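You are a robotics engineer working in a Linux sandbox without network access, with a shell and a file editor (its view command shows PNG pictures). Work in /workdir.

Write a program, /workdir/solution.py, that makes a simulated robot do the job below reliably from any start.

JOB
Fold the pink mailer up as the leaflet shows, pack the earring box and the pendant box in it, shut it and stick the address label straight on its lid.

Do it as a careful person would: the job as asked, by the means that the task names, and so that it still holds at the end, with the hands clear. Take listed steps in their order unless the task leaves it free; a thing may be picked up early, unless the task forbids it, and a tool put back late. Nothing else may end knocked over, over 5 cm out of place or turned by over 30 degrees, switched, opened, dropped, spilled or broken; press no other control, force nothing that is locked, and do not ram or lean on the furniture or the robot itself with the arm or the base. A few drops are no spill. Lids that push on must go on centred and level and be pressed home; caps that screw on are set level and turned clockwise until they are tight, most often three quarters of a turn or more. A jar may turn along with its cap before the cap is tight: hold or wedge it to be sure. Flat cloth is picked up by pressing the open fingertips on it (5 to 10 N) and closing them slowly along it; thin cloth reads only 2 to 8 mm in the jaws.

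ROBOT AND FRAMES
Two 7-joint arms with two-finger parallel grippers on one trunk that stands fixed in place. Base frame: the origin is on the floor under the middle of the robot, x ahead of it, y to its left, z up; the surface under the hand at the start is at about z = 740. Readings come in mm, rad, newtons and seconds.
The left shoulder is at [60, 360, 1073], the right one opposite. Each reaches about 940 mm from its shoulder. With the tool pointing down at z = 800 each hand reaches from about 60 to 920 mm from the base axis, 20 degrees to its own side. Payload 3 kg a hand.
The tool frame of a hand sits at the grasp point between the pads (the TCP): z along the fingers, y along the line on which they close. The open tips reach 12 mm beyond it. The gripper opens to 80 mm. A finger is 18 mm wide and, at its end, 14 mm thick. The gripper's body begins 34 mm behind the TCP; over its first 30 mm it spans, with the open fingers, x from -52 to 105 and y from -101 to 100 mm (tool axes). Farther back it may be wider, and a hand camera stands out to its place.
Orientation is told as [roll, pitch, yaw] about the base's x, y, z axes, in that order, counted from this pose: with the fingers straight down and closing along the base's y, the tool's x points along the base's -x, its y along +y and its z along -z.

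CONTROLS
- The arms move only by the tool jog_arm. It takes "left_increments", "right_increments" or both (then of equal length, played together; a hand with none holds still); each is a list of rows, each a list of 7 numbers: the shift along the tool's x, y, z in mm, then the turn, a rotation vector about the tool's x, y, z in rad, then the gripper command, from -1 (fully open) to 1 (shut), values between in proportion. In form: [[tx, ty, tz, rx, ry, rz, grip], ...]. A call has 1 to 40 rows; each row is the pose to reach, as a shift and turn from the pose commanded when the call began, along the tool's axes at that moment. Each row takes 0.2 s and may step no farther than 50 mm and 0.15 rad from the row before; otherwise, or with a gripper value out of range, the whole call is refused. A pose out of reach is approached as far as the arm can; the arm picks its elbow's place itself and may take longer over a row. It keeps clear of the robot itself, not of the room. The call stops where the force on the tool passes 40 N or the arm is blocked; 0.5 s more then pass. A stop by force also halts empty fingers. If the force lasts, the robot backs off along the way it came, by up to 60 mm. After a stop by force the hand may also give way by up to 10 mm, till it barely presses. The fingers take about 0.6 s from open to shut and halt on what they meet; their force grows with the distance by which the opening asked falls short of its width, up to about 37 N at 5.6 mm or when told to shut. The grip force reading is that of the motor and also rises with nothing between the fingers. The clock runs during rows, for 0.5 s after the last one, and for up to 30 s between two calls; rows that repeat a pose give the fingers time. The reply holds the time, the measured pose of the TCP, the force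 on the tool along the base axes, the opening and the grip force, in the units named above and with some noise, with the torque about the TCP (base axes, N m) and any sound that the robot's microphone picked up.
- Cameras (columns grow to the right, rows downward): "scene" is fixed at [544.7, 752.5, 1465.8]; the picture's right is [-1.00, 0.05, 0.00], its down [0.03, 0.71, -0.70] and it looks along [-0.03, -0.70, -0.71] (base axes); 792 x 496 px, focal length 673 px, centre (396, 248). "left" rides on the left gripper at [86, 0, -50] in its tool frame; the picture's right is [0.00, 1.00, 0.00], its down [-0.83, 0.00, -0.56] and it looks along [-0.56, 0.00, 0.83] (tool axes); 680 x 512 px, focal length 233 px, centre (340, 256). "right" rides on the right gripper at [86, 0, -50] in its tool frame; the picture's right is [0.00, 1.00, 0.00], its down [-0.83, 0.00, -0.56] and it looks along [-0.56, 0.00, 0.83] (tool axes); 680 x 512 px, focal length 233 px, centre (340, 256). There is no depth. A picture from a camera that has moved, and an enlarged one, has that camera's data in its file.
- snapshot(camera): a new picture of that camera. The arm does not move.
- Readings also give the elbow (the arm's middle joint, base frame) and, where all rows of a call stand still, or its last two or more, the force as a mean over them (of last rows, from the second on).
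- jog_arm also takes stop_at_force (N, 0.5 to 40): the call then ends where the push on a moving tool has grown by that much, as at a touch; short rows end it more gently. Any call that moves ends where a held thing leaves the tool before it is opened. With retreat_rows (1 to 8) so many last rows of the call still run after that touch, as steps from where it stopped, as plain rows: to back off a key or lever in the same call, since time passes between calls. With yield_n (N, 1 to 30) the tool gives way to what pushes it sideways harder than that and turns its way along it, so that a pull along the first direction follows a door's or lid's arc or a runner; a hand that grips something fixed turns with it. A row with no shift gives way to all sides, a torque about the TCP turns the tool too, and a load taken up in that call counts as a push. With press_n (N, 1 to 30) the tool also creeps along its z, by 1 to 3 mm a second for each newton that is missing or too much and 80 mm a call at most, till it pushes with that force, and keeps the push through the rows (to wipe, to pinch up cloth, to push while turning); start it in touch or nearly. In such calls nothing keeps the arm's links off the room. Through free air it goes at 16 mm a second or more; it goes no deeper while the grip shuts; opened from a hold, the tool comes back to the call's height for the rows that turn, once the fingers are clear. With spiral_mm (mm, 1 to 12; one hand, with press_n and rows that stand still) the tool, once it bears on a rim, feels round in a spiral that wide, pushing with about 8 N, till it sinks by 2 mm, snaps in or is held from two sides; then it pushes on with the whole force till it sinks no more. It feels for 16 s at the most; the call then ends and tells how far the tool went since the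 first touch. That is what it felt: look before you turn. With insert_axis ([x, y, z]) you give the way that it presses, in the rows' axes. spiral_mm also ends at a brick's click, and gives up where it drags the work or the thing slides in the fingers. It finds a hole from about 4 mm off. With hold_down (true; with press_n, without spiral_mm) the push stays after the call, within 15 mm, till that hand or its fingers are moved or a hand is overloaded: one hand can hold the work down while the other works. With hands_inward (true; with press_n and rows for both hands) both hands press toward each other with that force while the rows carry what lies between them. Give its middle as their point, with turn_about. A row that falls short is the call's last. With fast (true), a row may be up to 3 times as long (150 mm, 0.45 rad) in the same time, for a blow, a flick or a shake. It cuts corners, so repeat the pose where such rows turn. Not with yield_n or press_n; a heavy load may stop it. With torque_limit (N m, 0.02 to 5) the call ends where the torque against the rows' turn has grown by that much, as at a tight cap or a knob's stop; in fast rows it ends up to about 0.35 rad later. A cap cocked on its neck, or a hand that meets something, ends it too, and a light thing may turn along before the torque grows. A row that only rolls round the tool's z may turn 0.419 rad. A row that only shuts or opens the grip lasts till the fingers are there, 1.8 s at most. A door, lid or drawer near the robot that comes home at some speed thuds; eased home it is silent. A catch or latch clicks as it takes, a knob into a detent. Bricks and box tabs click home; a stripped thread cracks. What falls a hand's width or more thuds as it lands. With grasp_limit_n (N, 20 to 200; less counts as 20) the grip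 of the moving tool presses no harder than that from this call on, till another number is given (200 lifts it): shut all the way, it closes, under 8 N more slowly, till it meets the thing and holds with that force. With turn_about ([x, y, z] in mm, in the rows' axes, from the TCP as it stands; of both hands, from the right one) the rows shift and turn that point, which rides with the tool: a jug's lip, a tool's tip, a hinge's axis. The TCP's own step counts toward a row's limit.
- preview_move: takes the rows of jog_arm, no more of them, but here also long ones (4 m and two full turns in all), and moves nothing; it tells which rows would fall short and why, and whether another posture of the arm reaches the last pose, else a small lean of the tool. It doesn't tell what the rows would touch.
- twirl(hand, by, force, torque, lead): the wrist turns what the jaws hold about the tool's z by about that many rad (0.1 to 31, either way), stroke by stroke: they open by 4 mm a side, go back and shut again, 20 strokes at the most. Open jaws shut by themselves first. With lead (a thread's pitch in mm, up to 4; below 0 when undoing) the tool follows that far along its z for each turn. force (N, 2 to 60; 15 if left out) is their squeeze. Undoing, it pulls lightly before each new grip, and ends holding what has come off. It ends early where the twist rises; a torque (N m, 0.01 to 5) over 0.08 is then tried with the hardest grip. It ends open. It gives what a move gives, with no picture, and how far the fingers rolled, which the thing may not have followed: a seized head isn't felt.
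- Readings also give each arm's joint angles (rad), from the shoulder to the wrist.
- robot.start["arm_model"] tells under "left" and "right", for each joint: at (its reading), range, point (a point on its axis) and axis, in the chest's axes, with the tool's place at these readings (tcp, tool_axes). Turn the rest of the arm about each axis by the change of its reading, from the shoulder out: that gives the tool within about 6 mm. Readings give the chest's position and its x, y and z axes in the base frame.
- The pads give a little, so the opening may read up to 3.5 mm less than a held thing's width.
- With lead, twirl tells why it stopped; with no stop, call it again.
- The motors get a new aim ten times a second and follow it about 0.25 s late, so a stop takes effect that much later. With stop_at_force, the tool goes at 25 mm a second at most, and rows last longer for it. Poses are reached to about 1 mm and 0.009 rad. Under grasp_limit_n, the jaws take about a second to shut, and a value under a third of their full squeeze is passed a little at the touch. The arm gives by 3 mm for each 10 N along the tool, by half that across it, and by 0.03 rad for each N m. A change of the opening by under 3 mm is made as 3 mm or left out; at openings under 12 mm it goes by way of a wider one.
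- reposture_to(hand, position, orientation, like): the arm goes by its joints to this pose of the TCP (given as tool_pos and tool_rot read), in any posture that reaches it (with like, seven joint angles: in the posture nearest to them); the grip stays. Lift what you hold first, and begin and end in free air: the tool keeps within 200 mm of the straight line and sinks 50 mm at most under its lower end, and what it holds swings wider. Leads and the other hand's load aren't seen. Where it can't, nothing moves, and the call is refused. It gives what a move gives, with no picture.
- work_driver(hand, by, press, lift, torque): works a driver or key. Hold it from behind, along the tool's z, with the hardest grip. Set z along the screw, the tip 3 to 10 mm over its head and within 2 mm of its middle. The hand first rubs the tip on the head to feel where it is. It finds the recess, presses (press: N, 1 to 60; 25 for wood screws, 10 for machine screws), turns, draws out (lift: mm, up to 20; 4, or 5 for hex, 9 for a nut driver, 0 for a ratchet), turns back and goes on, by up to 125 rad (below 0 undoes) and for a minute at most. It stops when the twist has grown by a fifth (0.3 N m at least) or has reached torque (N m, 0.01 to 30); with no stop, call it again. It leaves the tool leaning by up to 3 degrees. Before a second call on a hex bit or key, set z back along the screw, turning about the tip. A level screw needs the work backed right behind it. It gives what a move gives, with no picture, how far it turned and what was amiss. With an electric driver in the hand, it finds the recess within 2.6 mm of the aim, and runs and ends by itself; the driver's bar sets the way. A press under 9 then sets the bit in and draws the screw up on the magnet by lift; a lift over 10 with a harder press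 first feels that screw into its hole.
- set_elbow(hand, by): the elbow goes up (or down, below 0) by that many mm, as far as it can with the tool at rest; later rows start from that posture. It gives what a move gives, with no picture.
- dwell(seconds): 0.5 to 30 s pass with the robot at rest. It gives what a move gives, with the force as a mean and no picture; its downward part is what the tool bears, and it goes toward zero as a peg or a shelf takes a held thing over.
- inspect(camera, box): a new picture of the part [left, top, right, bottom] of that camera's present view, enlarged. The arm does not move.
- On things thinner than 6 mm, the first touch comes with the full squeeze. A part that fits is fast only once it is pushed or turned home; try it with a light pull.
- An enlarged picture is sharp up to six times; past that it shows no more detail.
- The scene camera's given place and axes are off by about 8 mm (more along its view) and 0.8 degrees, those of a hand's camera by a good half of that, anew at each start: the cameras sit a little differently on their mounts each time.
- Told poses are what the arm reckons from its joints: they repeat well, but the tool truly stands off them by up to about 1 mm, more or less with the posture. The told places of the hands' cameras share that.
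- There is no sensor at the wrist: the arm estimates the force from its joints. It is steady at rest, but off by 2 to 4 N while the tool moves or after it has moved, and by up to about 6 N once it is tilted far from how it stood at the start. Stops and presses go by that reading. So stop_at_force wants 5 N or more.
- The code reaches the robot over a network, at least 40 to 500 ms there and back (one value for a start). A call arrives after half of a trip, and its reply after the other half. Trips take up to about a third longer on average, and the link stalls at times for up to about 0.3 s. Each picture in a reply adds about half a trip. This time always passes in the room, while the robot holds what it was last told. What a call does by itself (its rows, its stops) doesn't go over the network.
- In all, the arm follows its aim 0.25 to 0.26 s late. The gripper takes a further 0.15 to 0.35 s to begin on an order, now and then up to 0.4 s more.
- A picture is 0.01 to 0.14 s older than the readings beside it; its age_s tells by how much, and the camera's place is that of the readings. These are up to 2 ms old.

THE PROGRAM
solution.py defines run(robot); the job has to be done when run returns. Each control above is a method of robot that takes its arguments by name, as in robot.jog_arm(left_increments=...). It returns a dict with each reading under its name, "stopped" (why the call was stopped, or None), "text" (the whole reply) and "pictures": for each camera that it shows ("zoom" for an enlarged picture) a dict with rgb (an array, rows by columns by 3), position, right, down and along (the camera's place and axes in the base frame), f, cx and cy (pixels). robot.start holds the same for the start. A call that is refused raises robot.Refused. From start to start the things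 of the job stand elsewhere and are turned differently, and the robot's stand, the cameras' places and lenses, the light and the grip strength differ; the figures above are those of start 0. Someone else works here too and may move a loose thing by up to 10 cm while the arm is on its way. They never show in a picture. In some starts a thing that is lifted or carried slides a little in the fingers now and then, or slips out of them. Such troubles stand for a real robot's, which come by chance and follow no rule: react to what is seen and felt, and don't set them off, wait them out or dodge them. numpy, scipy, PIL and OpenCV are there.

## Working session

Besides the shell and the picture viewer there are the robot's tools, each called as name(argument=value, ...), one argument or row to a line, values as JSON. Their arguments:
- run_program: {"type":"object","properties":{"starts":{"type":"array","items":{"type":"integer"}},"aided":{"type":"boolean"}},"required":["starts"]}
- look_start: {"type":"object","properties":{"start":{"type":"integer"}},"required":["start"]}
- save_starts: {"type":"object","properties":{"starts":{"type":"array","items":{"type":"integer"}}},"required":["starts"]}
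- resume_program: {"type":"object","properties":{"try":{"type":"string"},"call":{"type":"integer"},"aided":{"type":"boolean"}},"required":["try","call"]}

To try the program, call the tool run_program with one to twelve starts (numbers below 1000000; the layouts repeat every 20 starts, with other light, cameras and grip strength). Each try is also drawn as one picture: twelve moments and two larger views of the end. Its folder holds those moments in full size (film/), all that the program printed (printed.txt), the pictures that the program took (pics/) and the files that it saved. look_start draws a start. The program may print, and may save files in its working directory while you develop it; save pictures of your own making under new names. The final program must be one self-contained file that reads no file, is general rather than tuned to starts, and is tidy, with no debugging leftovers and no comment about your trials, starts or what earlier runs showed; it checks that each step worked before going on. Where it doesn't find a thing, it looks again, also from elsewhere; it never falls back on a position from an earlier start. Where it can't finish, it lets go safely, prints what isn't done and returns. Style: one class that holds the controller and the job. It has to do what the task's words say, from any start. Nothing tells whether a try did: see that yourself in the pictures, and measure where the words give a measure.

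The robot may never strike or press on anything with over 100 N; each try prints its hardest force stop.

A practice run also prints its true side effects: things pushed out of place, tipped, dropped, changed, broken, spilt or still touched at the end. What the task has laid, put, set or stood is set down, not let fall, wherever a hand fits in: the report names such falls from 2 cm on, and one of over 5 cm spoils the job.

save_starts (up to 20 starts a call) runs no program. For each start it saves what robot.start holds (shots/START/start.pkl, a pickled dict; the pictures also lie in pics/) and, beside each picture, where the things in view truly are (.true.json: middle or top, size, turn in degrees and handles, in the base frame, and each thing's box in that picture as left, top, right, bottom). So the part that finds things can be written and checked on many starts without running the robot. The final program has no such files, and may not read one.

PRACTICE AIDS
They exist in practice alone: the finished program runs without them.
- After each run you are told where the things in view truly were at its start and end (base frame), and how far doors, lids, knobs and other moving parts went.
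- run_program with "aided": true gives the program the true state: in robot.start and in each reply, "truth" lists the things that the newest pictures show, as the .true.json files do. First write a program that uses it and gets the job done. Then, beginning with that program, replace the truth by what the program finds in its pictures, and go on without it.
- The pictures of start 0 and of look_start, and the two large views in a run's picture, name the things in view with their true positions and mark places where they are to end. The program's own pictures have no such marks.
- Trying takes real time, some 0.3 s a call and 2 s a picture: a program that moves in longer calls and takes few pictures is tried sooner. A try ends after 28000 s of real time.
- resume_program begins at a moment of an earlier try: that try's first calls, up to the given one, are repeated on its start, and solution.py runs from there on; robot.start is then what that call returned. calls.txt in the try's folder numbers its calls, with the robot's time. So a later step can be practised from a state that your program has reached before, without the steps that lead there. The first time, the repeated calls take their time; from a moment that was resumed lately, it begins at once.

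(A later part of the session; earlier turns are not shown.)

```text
truly, at the end (base frame, mm): address label middle [513.0, 5.0, 802.0], turned -89.0 degrees; label feeder middle [607.0, -303.0, 777.0], turned -84.0 degrees; order board middle [561.0, 330.0, 745.0], turned -112.0 degrees; pink mailer left wall top middle [514.0, 107.0, 803.0], turned to 88.1 degrees (shut 90.0, open 0.0); pink mailer left outer wall middle [514.0, 110.0, 772.0], turned to 89.5 degrees (shut 90.0, open 0.0); pink mailer left inner wall middle [514.0, 103.0, 773.0], turned to 91.2 degrees (shut 90.0, open 0.0); pink mailer left lid wing middle [515.0, 97.0, 778.0], turned to 93.8 degrees (shut 90.0, open 0.0); pink mailer right wall top middle [517.0, -54.0, 803.0], turned to 88.6 degrees (shut 90.0, open 0.0); pink mailer right outer wall middle [517.0, -57.0, 772.0], turned to 89.5 degrees (shut 90.0, open 0.0); pink mailer right inner wall middle [517.0, -50.0, 773.0], turned to 90.8 degrees (shut 90.0, open 0.0); pink mailer right lid wing middle [518.0, -45.0, 778.0], turned to 90.9 degrees (shut 90.0, open 0.0); pink mailer lid middle [516.0, 26.0, 800.0], turned to 91.5 degrees (shut 90.0, open 0.0); pink mailer front wall middle [461.0, 25.0, 772.0], turned to 89.4 degrees (shut 90.0, open 0.0); pink mailer tuck flap middle [464.0, 25.0, 771.0], turned to 88.1 degrees (shut 90.0, open 0.0); pink mailer back wall middle [569.0, 27.0, 772.0], turned to 91.0 degrees (shut 90.0, open 0.0); black jar lid middle [660.0, 590.0, 747.0], turned 90.0 degrees
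truly, parts that move: pink mailer right inner wall turns from 90 (shut) to 0 (open) degrees: 0 at the start, 0 to 104.8 on the way, 90.8 at the end; pink mailer right wall top turns from 90 (shut) to 0 (open) degrees: 0 at the start, -0.2 to 98.2 on the way, 88.6 at the end; pink mailer right back ear turns from 90 (shut) to 0 (open) degrees: 0 at the start, 0 to 143.8 on the way, 89.5 at the end; pink mailer right outer wall turns from 90 (shut) to 0 (open) degrees: -0 at the start, -0 to 90.4 on the way, 89.5 at the end; pink mailer right lid wing turns from 90 (shut) to 0 (open) degrees: 0 at the start, 0 to 154.7 on the way, 90.9 at the end; pink mailer right front ear turns from 90 (shut) to 0 (open) degrees: -0 at the start, -30.9 to 147.3 on the way, 89.5 at the end; pink mailer back wall turns from 90 (shut) to 0 (open) degrees: -0 at the start, -0 to 91.3 on the way, 91 at the end; pink mailer left lid wing turns from 90 (shut) to 0 (open) degrees: 0 at the start, -1.4 to 160.2 on the way, 93.8 at the end
The mailer is folded, packed, shut and labelled.

start 4009: the program ran to its end; ended at 1042 s after 548 calls; force stops 0; side effects: none; picture: runs/117_start4009/film.png
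truly, at the start (base frame, mm): pink mailer middle [504.0, 39.0, 741.0], turned -77.0 degrees; earring box middle [487.0, 335.0, 760.0], turned -87.0 degrees; pink mailer inside top [508.0, 40.0, 743.0], turned -77.0 degrees; pendant box middle [597.0, 341.0, 760.0], turned -87.0 degrees; address label middle [493.0, -330.0, 815.0], turned -68.0 degrees; order board middle [547.0, 338.0, 745.0], turned -87.0 degrees; label feeder middle [532.0, -314.0, 777.0], turned -68.0 degrees; pink mailer left inner wall middle [463.0, 215.0, 741.0], turned to 0.0 degrees (shut 90.0, open 0.0); pink mailer right inner wall middle [545.0, -138.0, 741.0], turned to 0.0 degrees (shut 90.0, open 0.0); pink mailer right wall top middle [537.0, -105.0, 741.0], turned to 0.0 degrees (shut 90.0, open 0.0); pink mailer left wall top middle [471.0, 183.0, 741.0], turned to 0.0 degrees (shut 90.0, open 0.0); pink mailer right outer wall middle [529.0, -72.0, 741.0], turned to -0.0 degrees (shut 90.0, open 0.0); pink mailer left back ear middle [562.0, 159.0, 741.0], turned to 0.0 degrees (shut 90.0, open 0.0); pink mailer right front ear middle [446.0, -81.0, 741.0], turned to -0.0 degrees (shut 90.0, open 0.0); pink mailer left outer wall middle [478.0, 150.0, 741.0], turned to -0.0 degrees (shut 90.0, open 0.0); pink mailer left lid wing middle [646.0, 168.0, 741.0], turned to 0.0 degrees (shut 90.0, open 0.0)
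truly, at the end (base frame, mm): address label middle [522.0, 12.0, 802.0], turned -90.0 degrees; label feeder middle [532.0, -314.0, 777.0], turned -68.0 degrees; order board middle [547.0, 338.0, 745.0], turned -87.0 degrees; pink mailer left wall top middle [524.0, 114.0, 802.0], turned to 90.6 degrees (shut 90.0, open 0.0); pink mailer left outer wall middle [524.0, 117.0, 772.0], turned to 89.5 degrees (shut 90.0, open 0.0); pink mailer left inner wall middle [524.0, 110.0, 772.0], turned to 88.8 degrees (shut 90.0, open 0.0); pink mailer left lid wing middle [525.0, 104.0, 778.0], turned to 93.5 degrees (shut 90.0, open 0.0); pink mailer right wall top middle [523.0, -46.0, 803.0], turned to 89.2 degrees (shut 90.0, open 0.0); pink mailer lid middle [524.0, 34.0, 800.0], turned to 91.5 degrees (shut 90.0, open 0.0); pink mailer right outer wall middle [523.0, -50.0, 772.0], turned to 89.5 degrees (shut 90.0, open 0.0); pink mailer right inner wall middle [523.0, -43.0, 773.0], turned to 90.2 degrees (shut 90.0, open 0.0); pink mailer right lid wing middle [524.0, -38.0, 778.0], turned to 90.5 degrees (shut 90.0, open 0.0); pink mailer front wall middle [469.0, 34.0, 772.0], turned to 89.4 degrees (shut 90.0, open 0.0); pink mailer back wall middle [577.0, 33.0, 772.0], turned to 91.0 degrees (shut 90.0, open 0.0); black jar lid middle [660.0, 590.0, 747.0], turned 90.0 degrees
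truly, parts that move: pink mailer left inner wall turns from 90 (shut) to 0 (open) degrees: 0 at the start, 0 to 100 on the way, 88.8 at the end; pink mailer right inner wall turns from 90 (shut) to 0 (open) degrees: 0 at the start, 0 to 101.6 on the way, 90.2 at the end; pink mailer right wall top turns from 90 (shut) to 0 (open) degrees: 0 at the start, -0.2 to 98.3 on the way, 89.2 at the end; pink mailer left wall top turns from 90 (shut) to 0 (open) degrees: 0 at the start, -0.1 to 99.2 on the way, 90.6 at the end; pink mailer right outer wall turns from 90 (shut) to 0 (open) degrees: -0 at the start, -0 to 90.4 on the way, 89.5 at the end; pink mailer left back ear turns from 90 (shut) to 0 (open) degrees: 0 at the start, 0 to 150.6 on the way, 89.5 at the end; pink mailer right front ear turns from 90 (shut) to 0 (open) degrees: -0 at the start, -31.8 to 147.4 on the way, 89.5 at the end; pink mailer left outer wall turns from 90 (shut) to 0 (open) degrees: -0 at the start, -0 to 90.4 on the way, 89.5 at the end
Could not pack the pendant box: the pendant box is not between the fingers
The mailer is folded, packed, shut and labelled.
```

```bash
cd /workdir && ls runs | tail -15 && cat tmp/sheet.py && cmp solution.py tmp/final_v4.py && wc -l src/*.py solution.py
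```

```text
114_start2014
115_start2014
116_start3011
116_start3012
116_start3016
117_start4000
117_start4001
117_start4002
117_start4003
117_start4004
117_start4005
117_start4006
117_start4007
117_start4008
117_start4009
import sys,glob,re
from PIL import Image,ImageDraw
run=sys.argv[1]; ds=sorted(glob.glob(f'runs/{run}_start*'))
W,H=340,256
S=Image.new('RGB',(4*W,((len(ds)+1)//2)*H))
for i,d in enumerate(ds):
    P=sorted(glob.glob(d+'/pics/*.png'),key=lambda f:int(re.search(r'/(\d+)_',f.split('pics')[1])[1]))
    # the overhead look at the open tray is the right picture before the last two left ones that precede the label search
    k=len(P)-4
    while not (P[k].endswith('right.png') and P[k+1].endswith('left.png') and P[k+2].endswith('left.png') and P[k+3].endswith('right.png')): k-=1
    for j,f in enumerate((P[k],P[-1])):
        im=Image.open(f).convert('RGB').crop((170,20,510,276) if j else (170,20,510,276)).rotate(180)
        ImageDraw.Draw(im).text((4,4),d[-4:]+' '+f.split('/')[-1],fill='yellow')
        S.paste(im,(((i%2)*2+j)*W,(i//2)*H))
S.save(f'tmp/sheet{run}.png')
   197 src/a_head.py
   253 src/b_vision.py
   153 src/c_poses.py
   918 src/d_job.py
    98 src/dev.py
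  1521 solution.py
  3140 total
```

```bash
cd /workdir && cat runs/117_start4006/printed.txt; ls runs/117_start4006; ls runs/117_start4006/film; wc -l runs/117_start4006/calls.txt
```

```text
Could not raise the back wall and lock the left wall: the tabs do not click
Could not raise the back wall and lock the left wall: the right hand falls 18.0 mm short
Could not raise the back wall and lock the left wall: the right hand falls 21.0 mm short
Could not raise the back wall and lock the left wall: the right hand falls 18.0 mm short
Not done: raise the back wall and lock the left wall; turn the right back ear in again; lock the right wall; set the tray square; pack the pendant box; pack the earring box; fold the tuck flap and right lid wing; fold the left lid wing; shut the lid; stick the label on; press the label down
calls.txt
film
film.png
pics
printed.txt
solution.py
00_0s.png
01_26s.png
02_50s.png
03_79s.png
04_111s.png
05_142s.png
06_203s.png
07_264s.png
08_334s.png
09_415s.png
10_521s.png
11_610s.png
319 runs/117_start4006/calls.txt
```

```bash
cd /workdir && sed -i "s/^for i,d in enumerate(ds):/ds=[d for d in ds if 'Not done' not in open(d+'\/printed.txt').read()]\nfor i,d in enumerate(ds):/" tmp/sheet.py && python3 tmp/sheet.py 117
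```

```text
(no output)
```

View /workdir/tmp/sheet117.png

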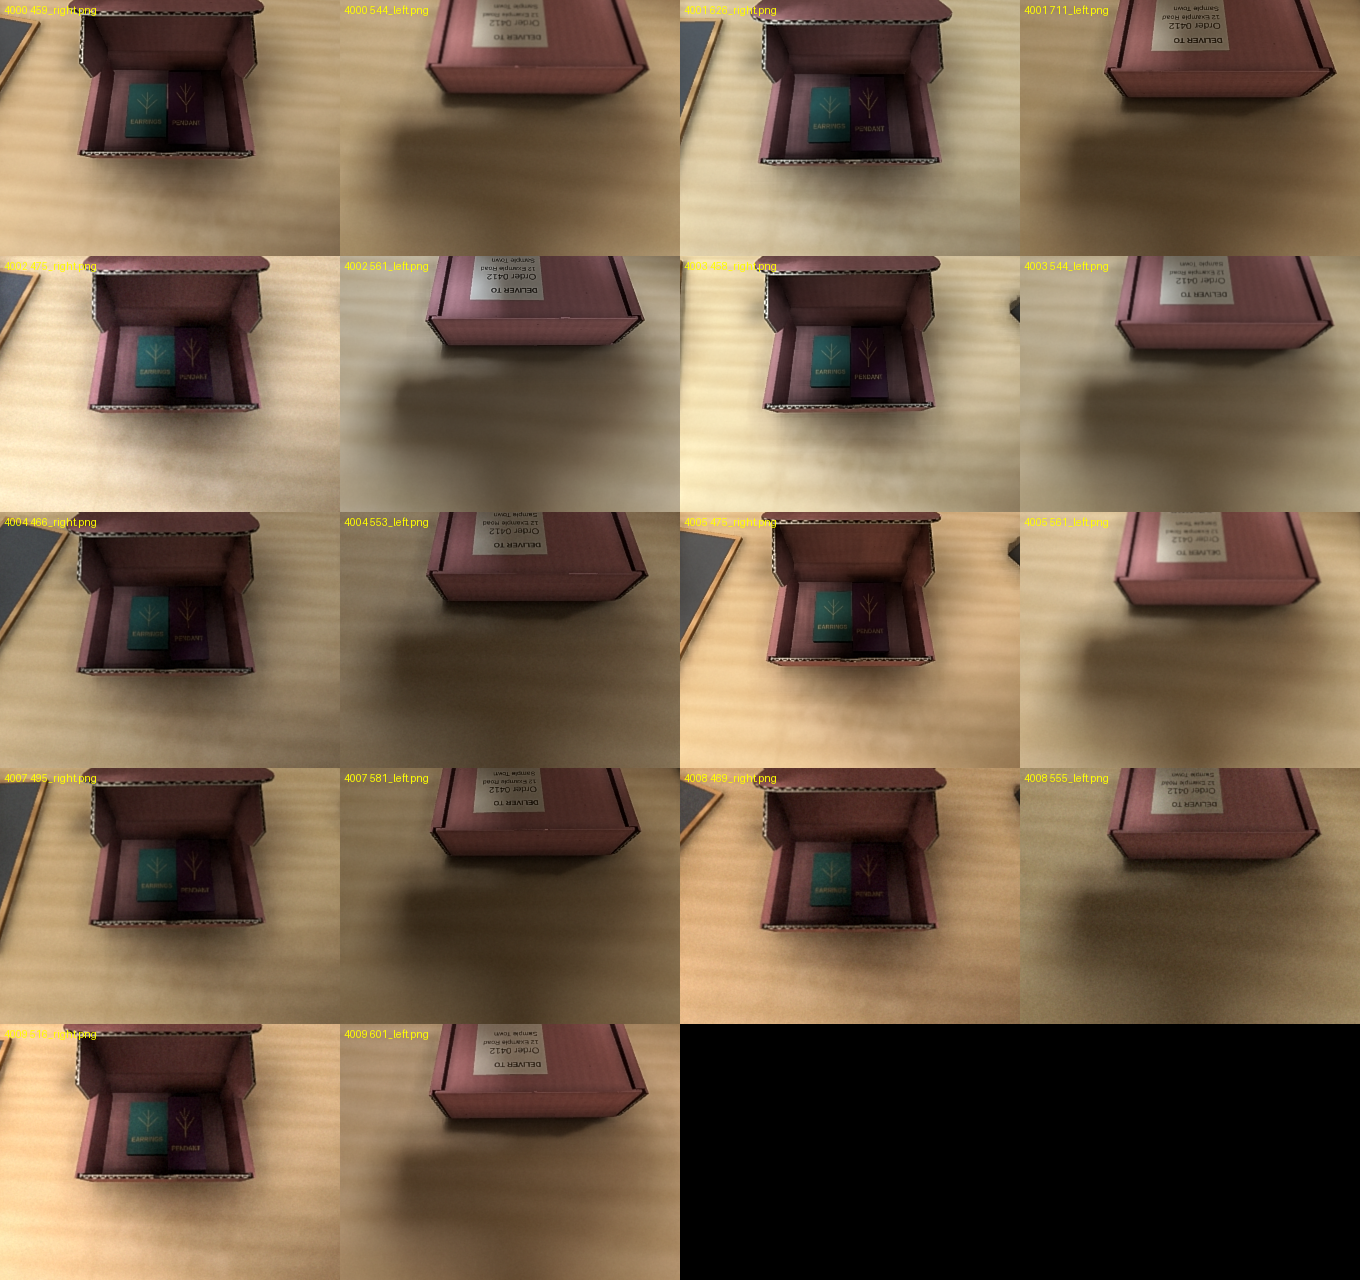

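View /workdir/runs/117_start4006/film.png

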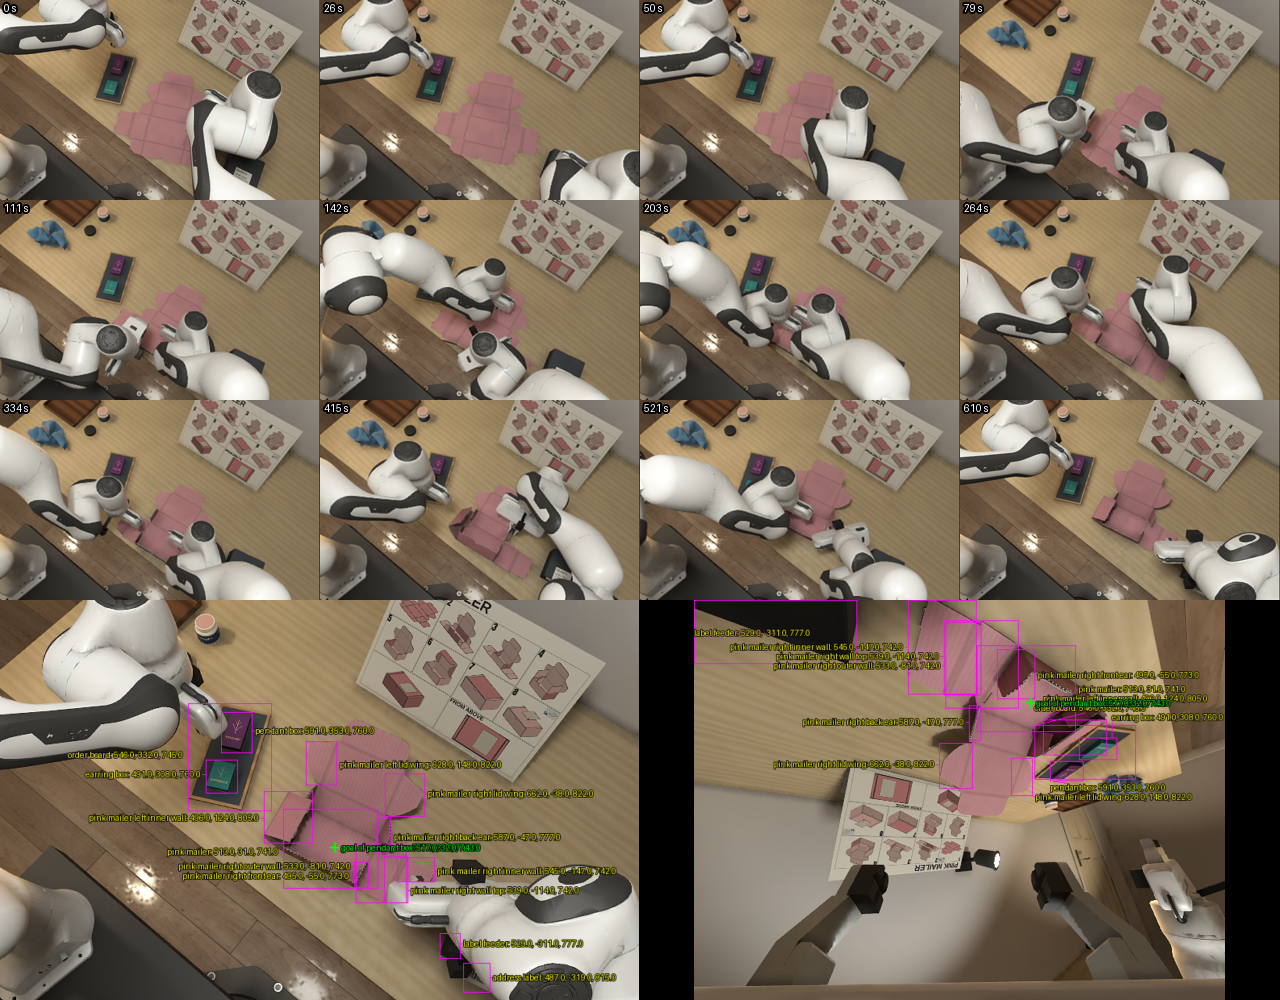

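```bash
cd /workdir && sed -n 1,470p src/d_job.py
```

```text
# ---------------------------------------------------------------- the job

class Job:
    RAISE_PLACE = (517, 30, -80)
    ROLL_PLACE = (460, 80, -105)
    PACK_PLACE = (520, 30, -90)

    def __init__(self, robot):
        self.robot = robot
        self.reading = robot.start
        self.aim = {hand: self.measured(hand) for hand in (LEFT, RIGHT)}
        self.gap = {LEFT: 80, RIGHT: 80}
        self.mounts = {LEFT: np.zeros(6), RIGHT: np.zeros(6)}
        self.backgrounds = {}
        self.mailer = {}
        self.fold_place = None
        self.failures = self.clicks = 0     # both count from the beginning of a step
        self.packed = []            # how far right of the tray's middle the packed boxes lie
        self.taken_from = {}        # for each hand that carries something, the frame and pose to put it back
        self.work_at(0, 0, FACING)

    def steps(self):
        """Each step's name, its action and the creases that it bends."""
        walls = {side: [part(side, name) for name in WALL_PARTS] for side in HAND}
        back = ["base", "back wall", "right back ear"]
        return [
            ("find the mailer", self.survey, []),
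            ("draw the mailer near", self.draw_near, []),
            ("fold the front wall up", self.fold_front_wall, ["front wall", "left front ear", "right front ear"]),
            ("fold the right front ear in", partial(self.fold_front_ear, 1), ["front wall", "right front ear"]),
            ("fold the right back ear in", partial(self.fold_back_ear, 1), ["right back ear"]),
            ("fold the left front ear in", partial(self.fold_front_ear, -1), ["front wall", "left front ear"]),
            ("fold the left back ear in", partial(self.fold_back_ear, -1), ["left back ear"]),
            ("crease the left wall", self.crease_left_wall, walls[-1]),
            ("crease the back wall", self.crease_back_wall, back),
            ("raise the back wall and lock the left wall", self.lock_left_wall, back + walls[-1]),
            ("turn the right back ear in again", self.refold_back_ear, ["right back ear"]),
            ("lock the right wall", self.lock_right_wall, walls[1]),
            ("set the tray square", self.set_square, []),
            ("pack the pendant box", partial(self.pack, PENDANT_BOX), []),
            ("pack the earring box", partial(self.pack, EARRING_BOX), []),
            ("fold the tuck flap and right lid wing", self.fold_tuck_and_wing, ["lid", "tuck flap", "right lid wing"]),
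            ("fold the left lid wing", self.fold_left_wing, ["lid", "tuck flap", "left lid wing"]),
            ("shut the lid", self.shut_lid, ["lid", "tuck flap"]),
            ("stick the label on", self.stick_label, []),
            ("press the label down", self.press_label, []),
        ]

    def run(self):
        steps = self.steps()
        for number, step in enumerate(steps):
            if not self.attempt(*step):
                self.let_go()
                print("Not done:", "; ".join(name for name, *_ in steps[number:]))
                return
        print("The mailer is folded, packed, shut and labelled.")

    def attempt(self, name, action, creases):
        self.failures = self.clicks = 0
        while self.failures < 4:
            try:
                if self.failures:
                    self.recover(creases)
                action()
                return True
            except (Trouble, self.robot.Refused) as trouble:
                print(f"Could not {name}: {trouble}")
                self.failures += 1
        return False

    def recover(self, creases):
        """Let go of all but the label, and see from both sides where the mailer is and how its creases stand."""
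        self.let_go(keep=[RIGHT])
        if self.fold_place is None:
            return
        views = [self.view(hand) for hand in (LEFT, RIGHT)]
        for _ in range(2):
            self.mailer = self.measure(views, {key: self.mailer.get(key, 0) for key in creases})[0]
        self.work_on(self.mailer)
        if self.mailer.get("left outer wall", 0) < 10 and self.way_to(self.fold_place) > 20:
            self.draw_near()

    def let_go(self, keep=()):
        """Put back what is carried, back the open hands out along their fingers and park them."""
        for hand in (LEFT, RIGHT):
            self.aim[hand] = self.measured(hand)
            with suppress(Trouble, self.robot.Refused):
                if hand in self.taken_from and hand not in keep:
                    self.put_back(hand)
                if hand not in self.taken_from:
                    self.grip(hand, np.clip(self.reading[f"{hand}_finger_gap"] + 6, 26, 80), grasp_limit_n=200)
                back = -self.aim[hand][1][:, 2] @ self.axes
                self.shift(hand, 15 * back, step=3)
                self.shift(hand, 50 * back, step=12)
        for side, hand in HAND.items():
            with suppress(Trouble, self.robot.Refused):
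                self.rise(hand, 240 if self.mailer.get("back wall", 0) > 40 else 150)
            with suppress(Trouble, self.robot.Refused):
                self.park(side)

    def put_back(self, hand):
        """Return a box or the label to where it was taken from, unless the box gets away first."""
        place, tip, axes = self.taken_from.pop(hand)
        self.rise(hand, tip[2] + 75)
        self.work_on(place)
        for height, step in ((75, 20), (25, 10), (2, 2)):
            if hand == RIGHT or self.reading["left_finger_gap"] > 10:
                self.go(hand, tip + height * Z, axes, step=step)

    # ---- moving

    def work_at(self, x, y, yaw):
        self.origin, self.axes = vec(x, y, TABLE), turn(Z, yaw)

    def work_on(self, state):
        self.work_at(state["x"], state["y"], state["yaw"])

    def measured(self, hand):
        """The fingertips' place and the tool axes in the base frame."""
        axes = Rotation.from_euler("xyz", self.reading[f"{hand}_tool_rot"]).as_matrix() @ FLAT_TOOL
        return vec(*self.reading[f"{hand}_tool_pos"]) + TIP * axes[:, 2], axes

    def tip(self, hand):
        return (self.aim[hand][0] - self.origin) @ self.axes

    def local(self, state):
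        """A thing's middle in the working frame."""
        return (middle(state) - self.origin) @ self.axes

    def state_at(self, point):
        """The state of a thing that lies square to the mailer at a point of the working frame."""
        return dict(zip("xyz", self.origin + self.axes @ point), yaw=self.mailer["yaw"])

    def give(self, hand):
        """How far the fingertips are pushed off their aim."""
        return (self.measured(hand)[0] - self.aim[hand][0]) @ self.axes

    def hear(self, reading):
        self.reading = reading
        for hand in self.aim:
            if f"({hand} hand)" in (reading["stopped"] or ""):
                self.aim[hand] = self.measured(hand)
        self.clicks += sum(line.count("click") for line in reading["text"].splitlines() if "heard" in line)

    def wait(self, seconds):
        self.hear(self.robot.dwell(seconds=seconds))

    def follow(self, hand, poses, step=30, **options):
        """Move through poses of the working frame in rows of at most step mm; long rows are for free air."""
        targets = [(*self.aim[hand], self.gap[hand])]
        for tip, axes, *gap in poses:
            self.gap[hand] = gap[0] if gap else self.gap[hand]
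            axes = targets[-1][1] if axes is None else self.axes @ axes
            targets += between(hand, targets[-1], (self.origin + self.axes @ tip, axes, self.gap[hand]), step)
        self.play(hand, targets[1:], **options)
        if np.linalg.norm(targets[-1][0] - targets[-2][0]) > 7:
            self.settle(hand)

    def play(self, hand, targets, **options):
        """Send targets of the base frame as rows; slow rows are taken up again after a jolt."""
        jolts = 0
        while targets:
            batch, (tip, axes) = targets[:40], self.aim[hand]
            rows = [np.r_[(t - TIP * a[:, 2] - tip) @ axes + TIP * Z, Rotation.from_matrix(axes.T @ a).as_rotvec(),
                          1 - gap / 40].tolist() for t, a, gap in batch]
            self.hear(self.robot.jog_arm(**{f"{hand}_increments": rows}, **options))
            self.aim[hand], done = batch[-1][:2], len(batch)
            stopped = self.reading["stopped"]
            short = re.search(r"row (\d+):.*?short by ([\d.]+) mm", self.reading["text"])
            if stopped:
                self.aim[hand] = self.measured(hand)
                row = re.search(r"row (\d+)", stopped)
                done = int(row[1]) - 1 if row else len(batch) - 1
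                if "left the tool" not in stopped:
                    jolts += 1
                    if jolts > 2 or np.linalg.norm(np.diff([[0] * 7] + rows, axis=0)[done, :3]) > 10:
                        raise Stopped(f"the {hand} hand was {stopped}")
                    done = min(range(done, max(done - 10, -1), -1),
                               key=lambda k: round(np.linalg.norm(batch[k][0] - self.aim[hand][0])))
            elif short:
                self.aim[hand], done = self.measured(hand), int(short[1])
                if float(short[2]) > 12:
                    raise Trouble(f"the {hand} hand falls {short[2]} mm short")
            targets = targets[done:]
            if targets:
                targets[:1] = between(hand, self.aim[hand], targets[0], 45)

    def settle(self, hand):
        """An arm that has given way under a load keeps that offset; take it out while the hand is free."""
        (tip, axes), (real_tip, real_axes) = self.aim[hand], self.measured(hand)
        turned = Rotation.from_matrix(axes.T @ real_axes).magnitude() > 0.012
        if turned or np.linalg.norm(real_tip - tip) > 1.8:
            self.aim[hand] = real_tip, real_axes if turned else axes
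            self.follow(hand, [((tip - self.origin) @ self.axes, self.axes.T @ axes)], step=5)

    def go(self, hand, tip, axes=None, gap=None, step=30, **options):
        self.follow(hand, [(vec(*tip), axes, self.gap[hand] if gap is None else gap)], step, **options)

    def shift(self, hand, by, step=30, **options):
        self.go(hand, self.tip(hand) + by, step=step, **options)

    def grip(self, hand, gap, **options):
        self.follow(hand, [(self.tip(hand), None, gap)] * 3, **options)

    def pinch(self, hand, thickness=3):
        """Shut the fingers on card and make sure that it is there."""
        self.grip(hand, 0)
        if not thickness - 2 < self.reading[f"{hand}_finger_gap"] < thickness + 3:
            raise Trouble(f"the {hand} hand has missed the card")

    def press(self, hand, tip):
        """Bear slowly on something, aiming at a point within it; the arm's give sets the force."""
        with suppress(Stopped):
            self.go(hand, tip, step=1.5)

    def rise(self, hand, height=130):
        self.shift(hand, 8 * Z, step=4)
        self.shift(hand, max(12, height - self.tip(hand)[2]) * Z)

    def park(self, side):
        """Hold a hand high over its own side of the table, in a posture that keeps the forearms apart."""
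        hand, spot = HAND[side], vec(480, -side * 330, TABLE + 260)
        gap = self.gap[hand] if hand in self.taken_from else 80
        self.go(hand, (spot - self.origin) @ self.axes, self.axes.T @ FLAT_TOOL, gap, step=45)
        if np.abs(self.reading[f"{hand}_joint angles"] - POSTURE).max() > 0.06:
            self.hear(self.robot.reposture_to(hand=hand, position=(spot + TIP * Z).tolist(), orientation=[0, 0, 0],
                                              like=POSTURE.tolist()))

    def hold_down(self, hand, u, v, lean, depth, hover=100):
        """Pin the card to the table with the open fingertips, the hand leaning toward the back."""
        if self.way_to(self.fold_place) > 45:
            raise Trouble("the mailer has moved off its place")
        axes = turn(X, -lean) @ DOWN
        self.follow(hand, [(vec(u, v, z + sink(axes)), axes, 80) for z in (hover, 7)])
        self.go(hand, (u, v, sink(axes) - depth), step=1.5)

    def haul(self, hand, poses, place):
        """Go through poses on the mailer while taking it along to a place."""
        start = vec(*(self.mailer[key] for key in ("x", "y", "yaw")))
        moved = []
        for number, (tip, axes) in enumerate(poses, 1):
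            x, y, yaw = start + (place - start) * number / len(poses)
            frame = turn(Z, yaw)
            moved.append(((vec(x, y, TABLE) + frame @ tip - self.origin) @ self.axes, self.axes.T @ frame @ axes))
        self.follow(hand, moved)
        self.mailer.update(zip(("x", "y", "yaw"), place))
        self.work_on(self.mailer)

    def way_to(self, place):
        """How far the mailer is from a place, in mm, with a degree counting as three."""
        x, y, yaw = place
        return max(np.hypot(x - self.mailer["x"], y - self.mailer["y"]), 3 * abs(yaw - self.mailer["yaw"]))

    # ---- looking

    def view(self, hand):
        """A picture from a hand at rest, with the corrected camera and the part that the hands leave free."""
        self.wait(0.5)
        picture = self.robot.snapshot(camera=hand)["pictures"][hand]
        view = dict(camera=hand, f=picture["f"], centre=vec(picture["cx"], picture["cy"]) - 0.5,
                    told=(vec(*picture["position"]), np.c_[picture["right"], picture["down"], picture["along"]]),
                    log=np.log(np.float32(picture["rgb"]) + 8))
        mount(view, self.mounts[hand])
        hands = [body for each in self.aim for body in
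                 hand_solids(*self.measured(each), self.reading[f"{each}_finger_gap"])[:5 if each == hand else 7]]
        view["free"] = np.pad(1 - draw(view, hands)[4:-4, 4:-4], 4)
        if hand not in self.backgrounds:
            table = project(view, np.stack(np.meshgrid(range(380, 860, 8), range(-520, 520, 8), [TABLE]), -1)[:, :, 0])
            self.backgrounds[hand] = np.median(sample(view["log"], table)[sample(view["free"], table) > 0.9], 0)
        view["background"] = self.backgrounds[hand]
        return view

    def measure(self, views, expected):
        """Fit the mailer to views; expected gives the angles of hinges that may have changed much."""
        guess = {**self.mailer, **expected}
        slack = {key: 3 for key in MAILER["panels"] if key in guess}
        slack.update(dict.fromkeys(expected, 12), x=15, y=15, yaw=6)
        state, doubt, share = fit(views, MAILER, guess, slack)
        if share < 0.6:
            guess = search(views[-1], MAILER, guess, 130, np.arange(-45, 46, 3))
            state, doubt, share = best_fit((state, doubt, share), fit(views, MAILER, guess, slack))
        state.update(expected)
        for key in expected:
            state[key] = scan(views, MAILER, state, key, range(*HINGE_RANGES.get(key, (0, 125)), 3))
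        return fit(views, MAILER, state, slack, reaches=(5, 4, 3, 3))

    def look(self, hand, expected=None):
        """Find the mailer anew, from farther up if need be, and work in its frame."""
        for _ in range(3):
            state, doubt, share = self.measure([self.view(hand)], expected or {})
            if share > 0.5 and max(doubt["x"], doubt["y"], doubt["yaw"] * 2) < 1.5:
                self.mailer = state
                self.work_on(state)
                return
            self.shift(hand, 40 * Z)
        raise Trouble("the mailer is not seen as expected")

    def angle(self, crease):
        return self.mailer.get(crease, 0)

    def require(self, crease, least):
        """Make sure that a crease stays bent so far; before giving up, look at it from elsewhere."""
        if self.angle(crease) < least:
            self.recover([crease])
        if self.angle(crease) < least:
            raise Trouble(f"the {crease} stands at {self.angle(crease):.0f} degrees")

    def survey(self):
        """Find the flat mailer and, from several views of it, the hand cameras' mounting errors."""
        for side in HAND:
            self.park(side)
        self.work_at(0, 0, FACING)
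        views, finds = [], []
        ahead, slack = dict(x=550, y=0, z=TABLE + 1.5, yaw=FACING), dict(x=20, y=20, yaw=8)
        for side, hand in HAND.items():
            views.append(self.view(hand))
            self.go(hand, (side * 70, 450, 250), DOWN, step=45)
            views.append(self.view(hand))
            finds.append(fit(views[-1:], MAILER, search(views[-1], MAILER, ahead, 250, np.arange(-180, 180, 4)), slack))
            for u, v, yaw in ((130, 560, 90), (-40, 520, -55)):
                self.go(hand, (side * u, v, 230), turn(Z, side * yaw) @ DOWN, step=45)
                views.append(self.view(hand))
            self.park(side)
        self.mailer, _, share = fit(views, MAILER, best_fit(*finds)[0], slack, self.mounts)
        if share < 0.6:
            raise Trouble("the views of the flat mailer do not agree")
        self.fold_place = vec(table_edge(views) + 74, -4, FACING + 7)
        self.work_on(self.mailer)

    def find(self, hand, thing, guess, reach, **slack):
        return locate(self.view(hand), thing, guess, reach, **slack)

    def close_in(self, hand, thing, height, viewpoints, hovers, **slack):
        """Find a thing from one of the viewpoints, then come near by the hovers while it is seen to lie still."""
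        for x, y, z in viewpoints:
            self.work_at(x, y, FACING)
            self.go(hand, (0, 0, z), DOWN, gap=80, step=45)
            state, reached = self.find(hand, thing, dict(x=x + 30, y=y, z=TABLE + height, yaw=FACING), 250), 0
            for _ in range(8):
                if state is None:
                    break
                self.work_on(state)
                if reached == len(hovers):
                    return state
                self.follow(hand, hovers[reached])
                before, state = state, self.find(hand, thing, state, 130, **slack)
                reached += 1
                if state is None or np.hypot(state["x"] - before["x"], state["y"] - before["y"]) > 10:
                    self.shift(hand, max(0, z - 50 - self.tip(hand)[2]) * Z)
                    reached = 0
        raise Trouble(f"the {thing['name']} is not found")

    # ---- folding the tray

    def draw_near(self):
        """Slide the blank square to the table's edge, pressing on the wall top that lies farther from it."""
        side = 1 if self.mailer["yaw"] > FACING else -1
        hand, place = HAND[side], self.fold_place
        axes = turn(Y, -side * 20) @ tool(-Z, side * X)
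        spot = vec(side * 155, 0, sink(axes) - 0.5)
        for _ in range(5):
            self.go(hand, (side * 110, 0, 150), turn(Y, side * 20) @ axes, gap=80, step=45)
            self.look(hand)
            way = self.way_to(place)
            if way < 6:
                self.park(side)
                return
            self.follow(hand, [(spot + 60 * Z, axes), (spot + 8 * Z, axes)])
            self.go(hand, spot, step=1.5)
            here = vec(*(self.mailer[key] for key in ("x", "y", "yaw")))
            self.haul(hand, [(spot, axes)] * int(way / 3 + 1), here + (place - here) * 1.12)
            self.rise(hand, 60)
        raise Trouble("the mailer does not follow the hand")

    def feel_edge(self, hand, at, reach, low, preload):
        """Close in on a flat flap's edge till it pushes the finger back by preload; returns the flap's reach."""
        outward, out = at(1, 0)[0] - at(0, 0)[0], reach - preload
        for _ in range(5):
            self.follow(hand, [at(out, low)], step=2)
            give = self.give(hand) @ outward
            if give > preload - 0.6:
                return out + give
            out -= max(1, preload - give)
        raise Trouble("no edge is felt")

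    def lift_edge(self, hand, at, now, reach, bite, preload, relief, angle, hover=80):
        """Bear on a flap's edge with a finger and swing the flap up; returns its reach."""
        bite, preload = bite + 0.3 * self.failures, preload + 0.3 * self.failures
        self.follow(hand, [at(reach + 6, hover), at(reach + 6, 5)])
        self.follow(hand, [at(reach + 6, 1.5 - bite)], step=2)
        if now < 8:
            reach = self.feel_edge(hand, at, reach, 1.5 - bite, preload)
        self.follow(hand, [at(*flap_arc(reach - preload * max(0, 1 - a / 50) + relief * min(a / 90, 1), bite, a)
                              + (0, 1.5 * max(0, 1 - a / 30))) for a in [1.5, 3, 5, 7.5, *span(10, angle, 3.5)]])
        return reach

    def fold_front_wall(self):
        self.go(LEFT, (-130, -70, 120), tool(-Z, -X), gap=0, step=45)
        self.go(RIGHT, (85, 26, 130), DOWN, step=45)
        self.look(RIGHT)
        self.hold_down(RIGHT, 85, 26, 8, 4.5)
        at = finger_face(vec(-63, -54, 0), -Y, -X, -7)
        reach = self.lift_edge(LEFT, at, self.angle("front wall"), 61, 10, 1.4, 0, 156, hover=50)
        self.wait(7)
        self.follow(LEFT, [at(*flap_arc(reach, 10, a)) for a in span(151, 70, 6)])
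        self.rise(LEFT)
        self.rise(RIGHT)
        self.look(LEFT, {"front wall": 86, "left front ear": -15, "right front ear": -15})
        self.require("front wall", 80)

    def fold_front_ear(self, side):
        hand, other, ear = HAND[side], HAND[-side], part(side, "front ear")
        self.go(hand, (side * 160, -54, 130))
        self.go(other, (-side * 60, 165, 130), DOWN)
        self.go(hand, (side * 120, -10, 130), tool(-Z, side * X), gap=36)
        self.look(hand, {ear: self.angle(ear)})
        self.hold_down(other, -side * 60, 168, 4, 3)
        wall, now = self.angle("front wall"), self.angle(ear)
        self.follow(hand, [front_ear_pinch(side, wall, now, 56)])
        self.follow(hand, [front_ear_pinch(side, wall, now)], step=12)
        self.pinch(hand)
        self.follow(hand, [front_ear_pinch(side, 87, a) for a in span(now, 150, 5.5)])
        self.wait(6)
        self.follow(hand, [front_ear_pinch(side, 87, a) for a in span(150, 90, 6)])
        self.grip(hand, 30)
        self.follow(hand, [front_ear_pinch(side, 87, 90, 56)])
        self.rise(other)
        self.go(hand, (side * 70, -10, 115))
        self.look(hand, {ear: 86, "front wall": 86})
        self.go(hand, (side * 170, 0, 130), DOWN)
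        self.require(ear, 80)

    def fold_back_ear(self, side):
        hand, other, ear = HAND[side], HAND[-side], part(side, "back ear")
        self.go(other, (-side * 116, 26, 130))
        self.go(hand, (side * 110, 83, 130), DOWN, gap=80)
        self.look(hand)
        self.hold_down(other, -side * 116, 26, 4, 4.5)
        reach = 50
        if self.angle(ear) < 14:
            at = finger_face(vec(side * 80, 83, 0), side * X, -Y, -2.5, 80)
            reach = self.lift_edge(hand, at, self.angle(ear), reach, 1.5, 3.2, 1, 46)
            self.wait(1)
            self.shift(hand, vec(side * 15, 0, 0), step=5)
        at = finger_face(vec(side * 80, 83, 0), side * X, -Y, 0, 46)
        self.follow(hand, [at(reach + 4, 30), at(reach + 4, 8)], step=10)
        most = 140 if side > 0 else 150
        self.follow(hand, [at(*flap_arc(reach, 11, a)) for a in span(20, most, 4.5)])
        self.wait(6)
        self.follow(hand, [at(*flap_arc(reach, 11, a)) for a in span(most - 5, 70, 8)])
        self.rise(hand, 110)
        self.go(hand, (side * 70, 130, 120))
        self.look(hand, {ear: 0.58 * most})
        self.go(hand, (side * 170, 40, 130))
        self.rise(other)
        self.require(ear, 0.58 * most - 7)

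    def curl(self, side):
        return self.angle(part(side, "wall top")) + self.angle(part(side, "inner wall"))

    def curl_wall(self, side):
        """Bend an inner wall up so that a pad can get under its edge."""
        hand = HAND[side]
        if self.curl(side) < 17:
            at = finger_face(vec(side * 147.3, 0, 0), side * X, -Y, 2)
            self.lift_edge(hand, at, self.curl(side), 63, 2, 2.6, 3, 66)
            self.wait(4)
            self.shift(hand, vec(side * 45, 0, 10), step=8)
            self.rise(hand, 100)
            self.look(hand, {part(side, "wall top"): 22, part(side, "inner wall"): 5})
```

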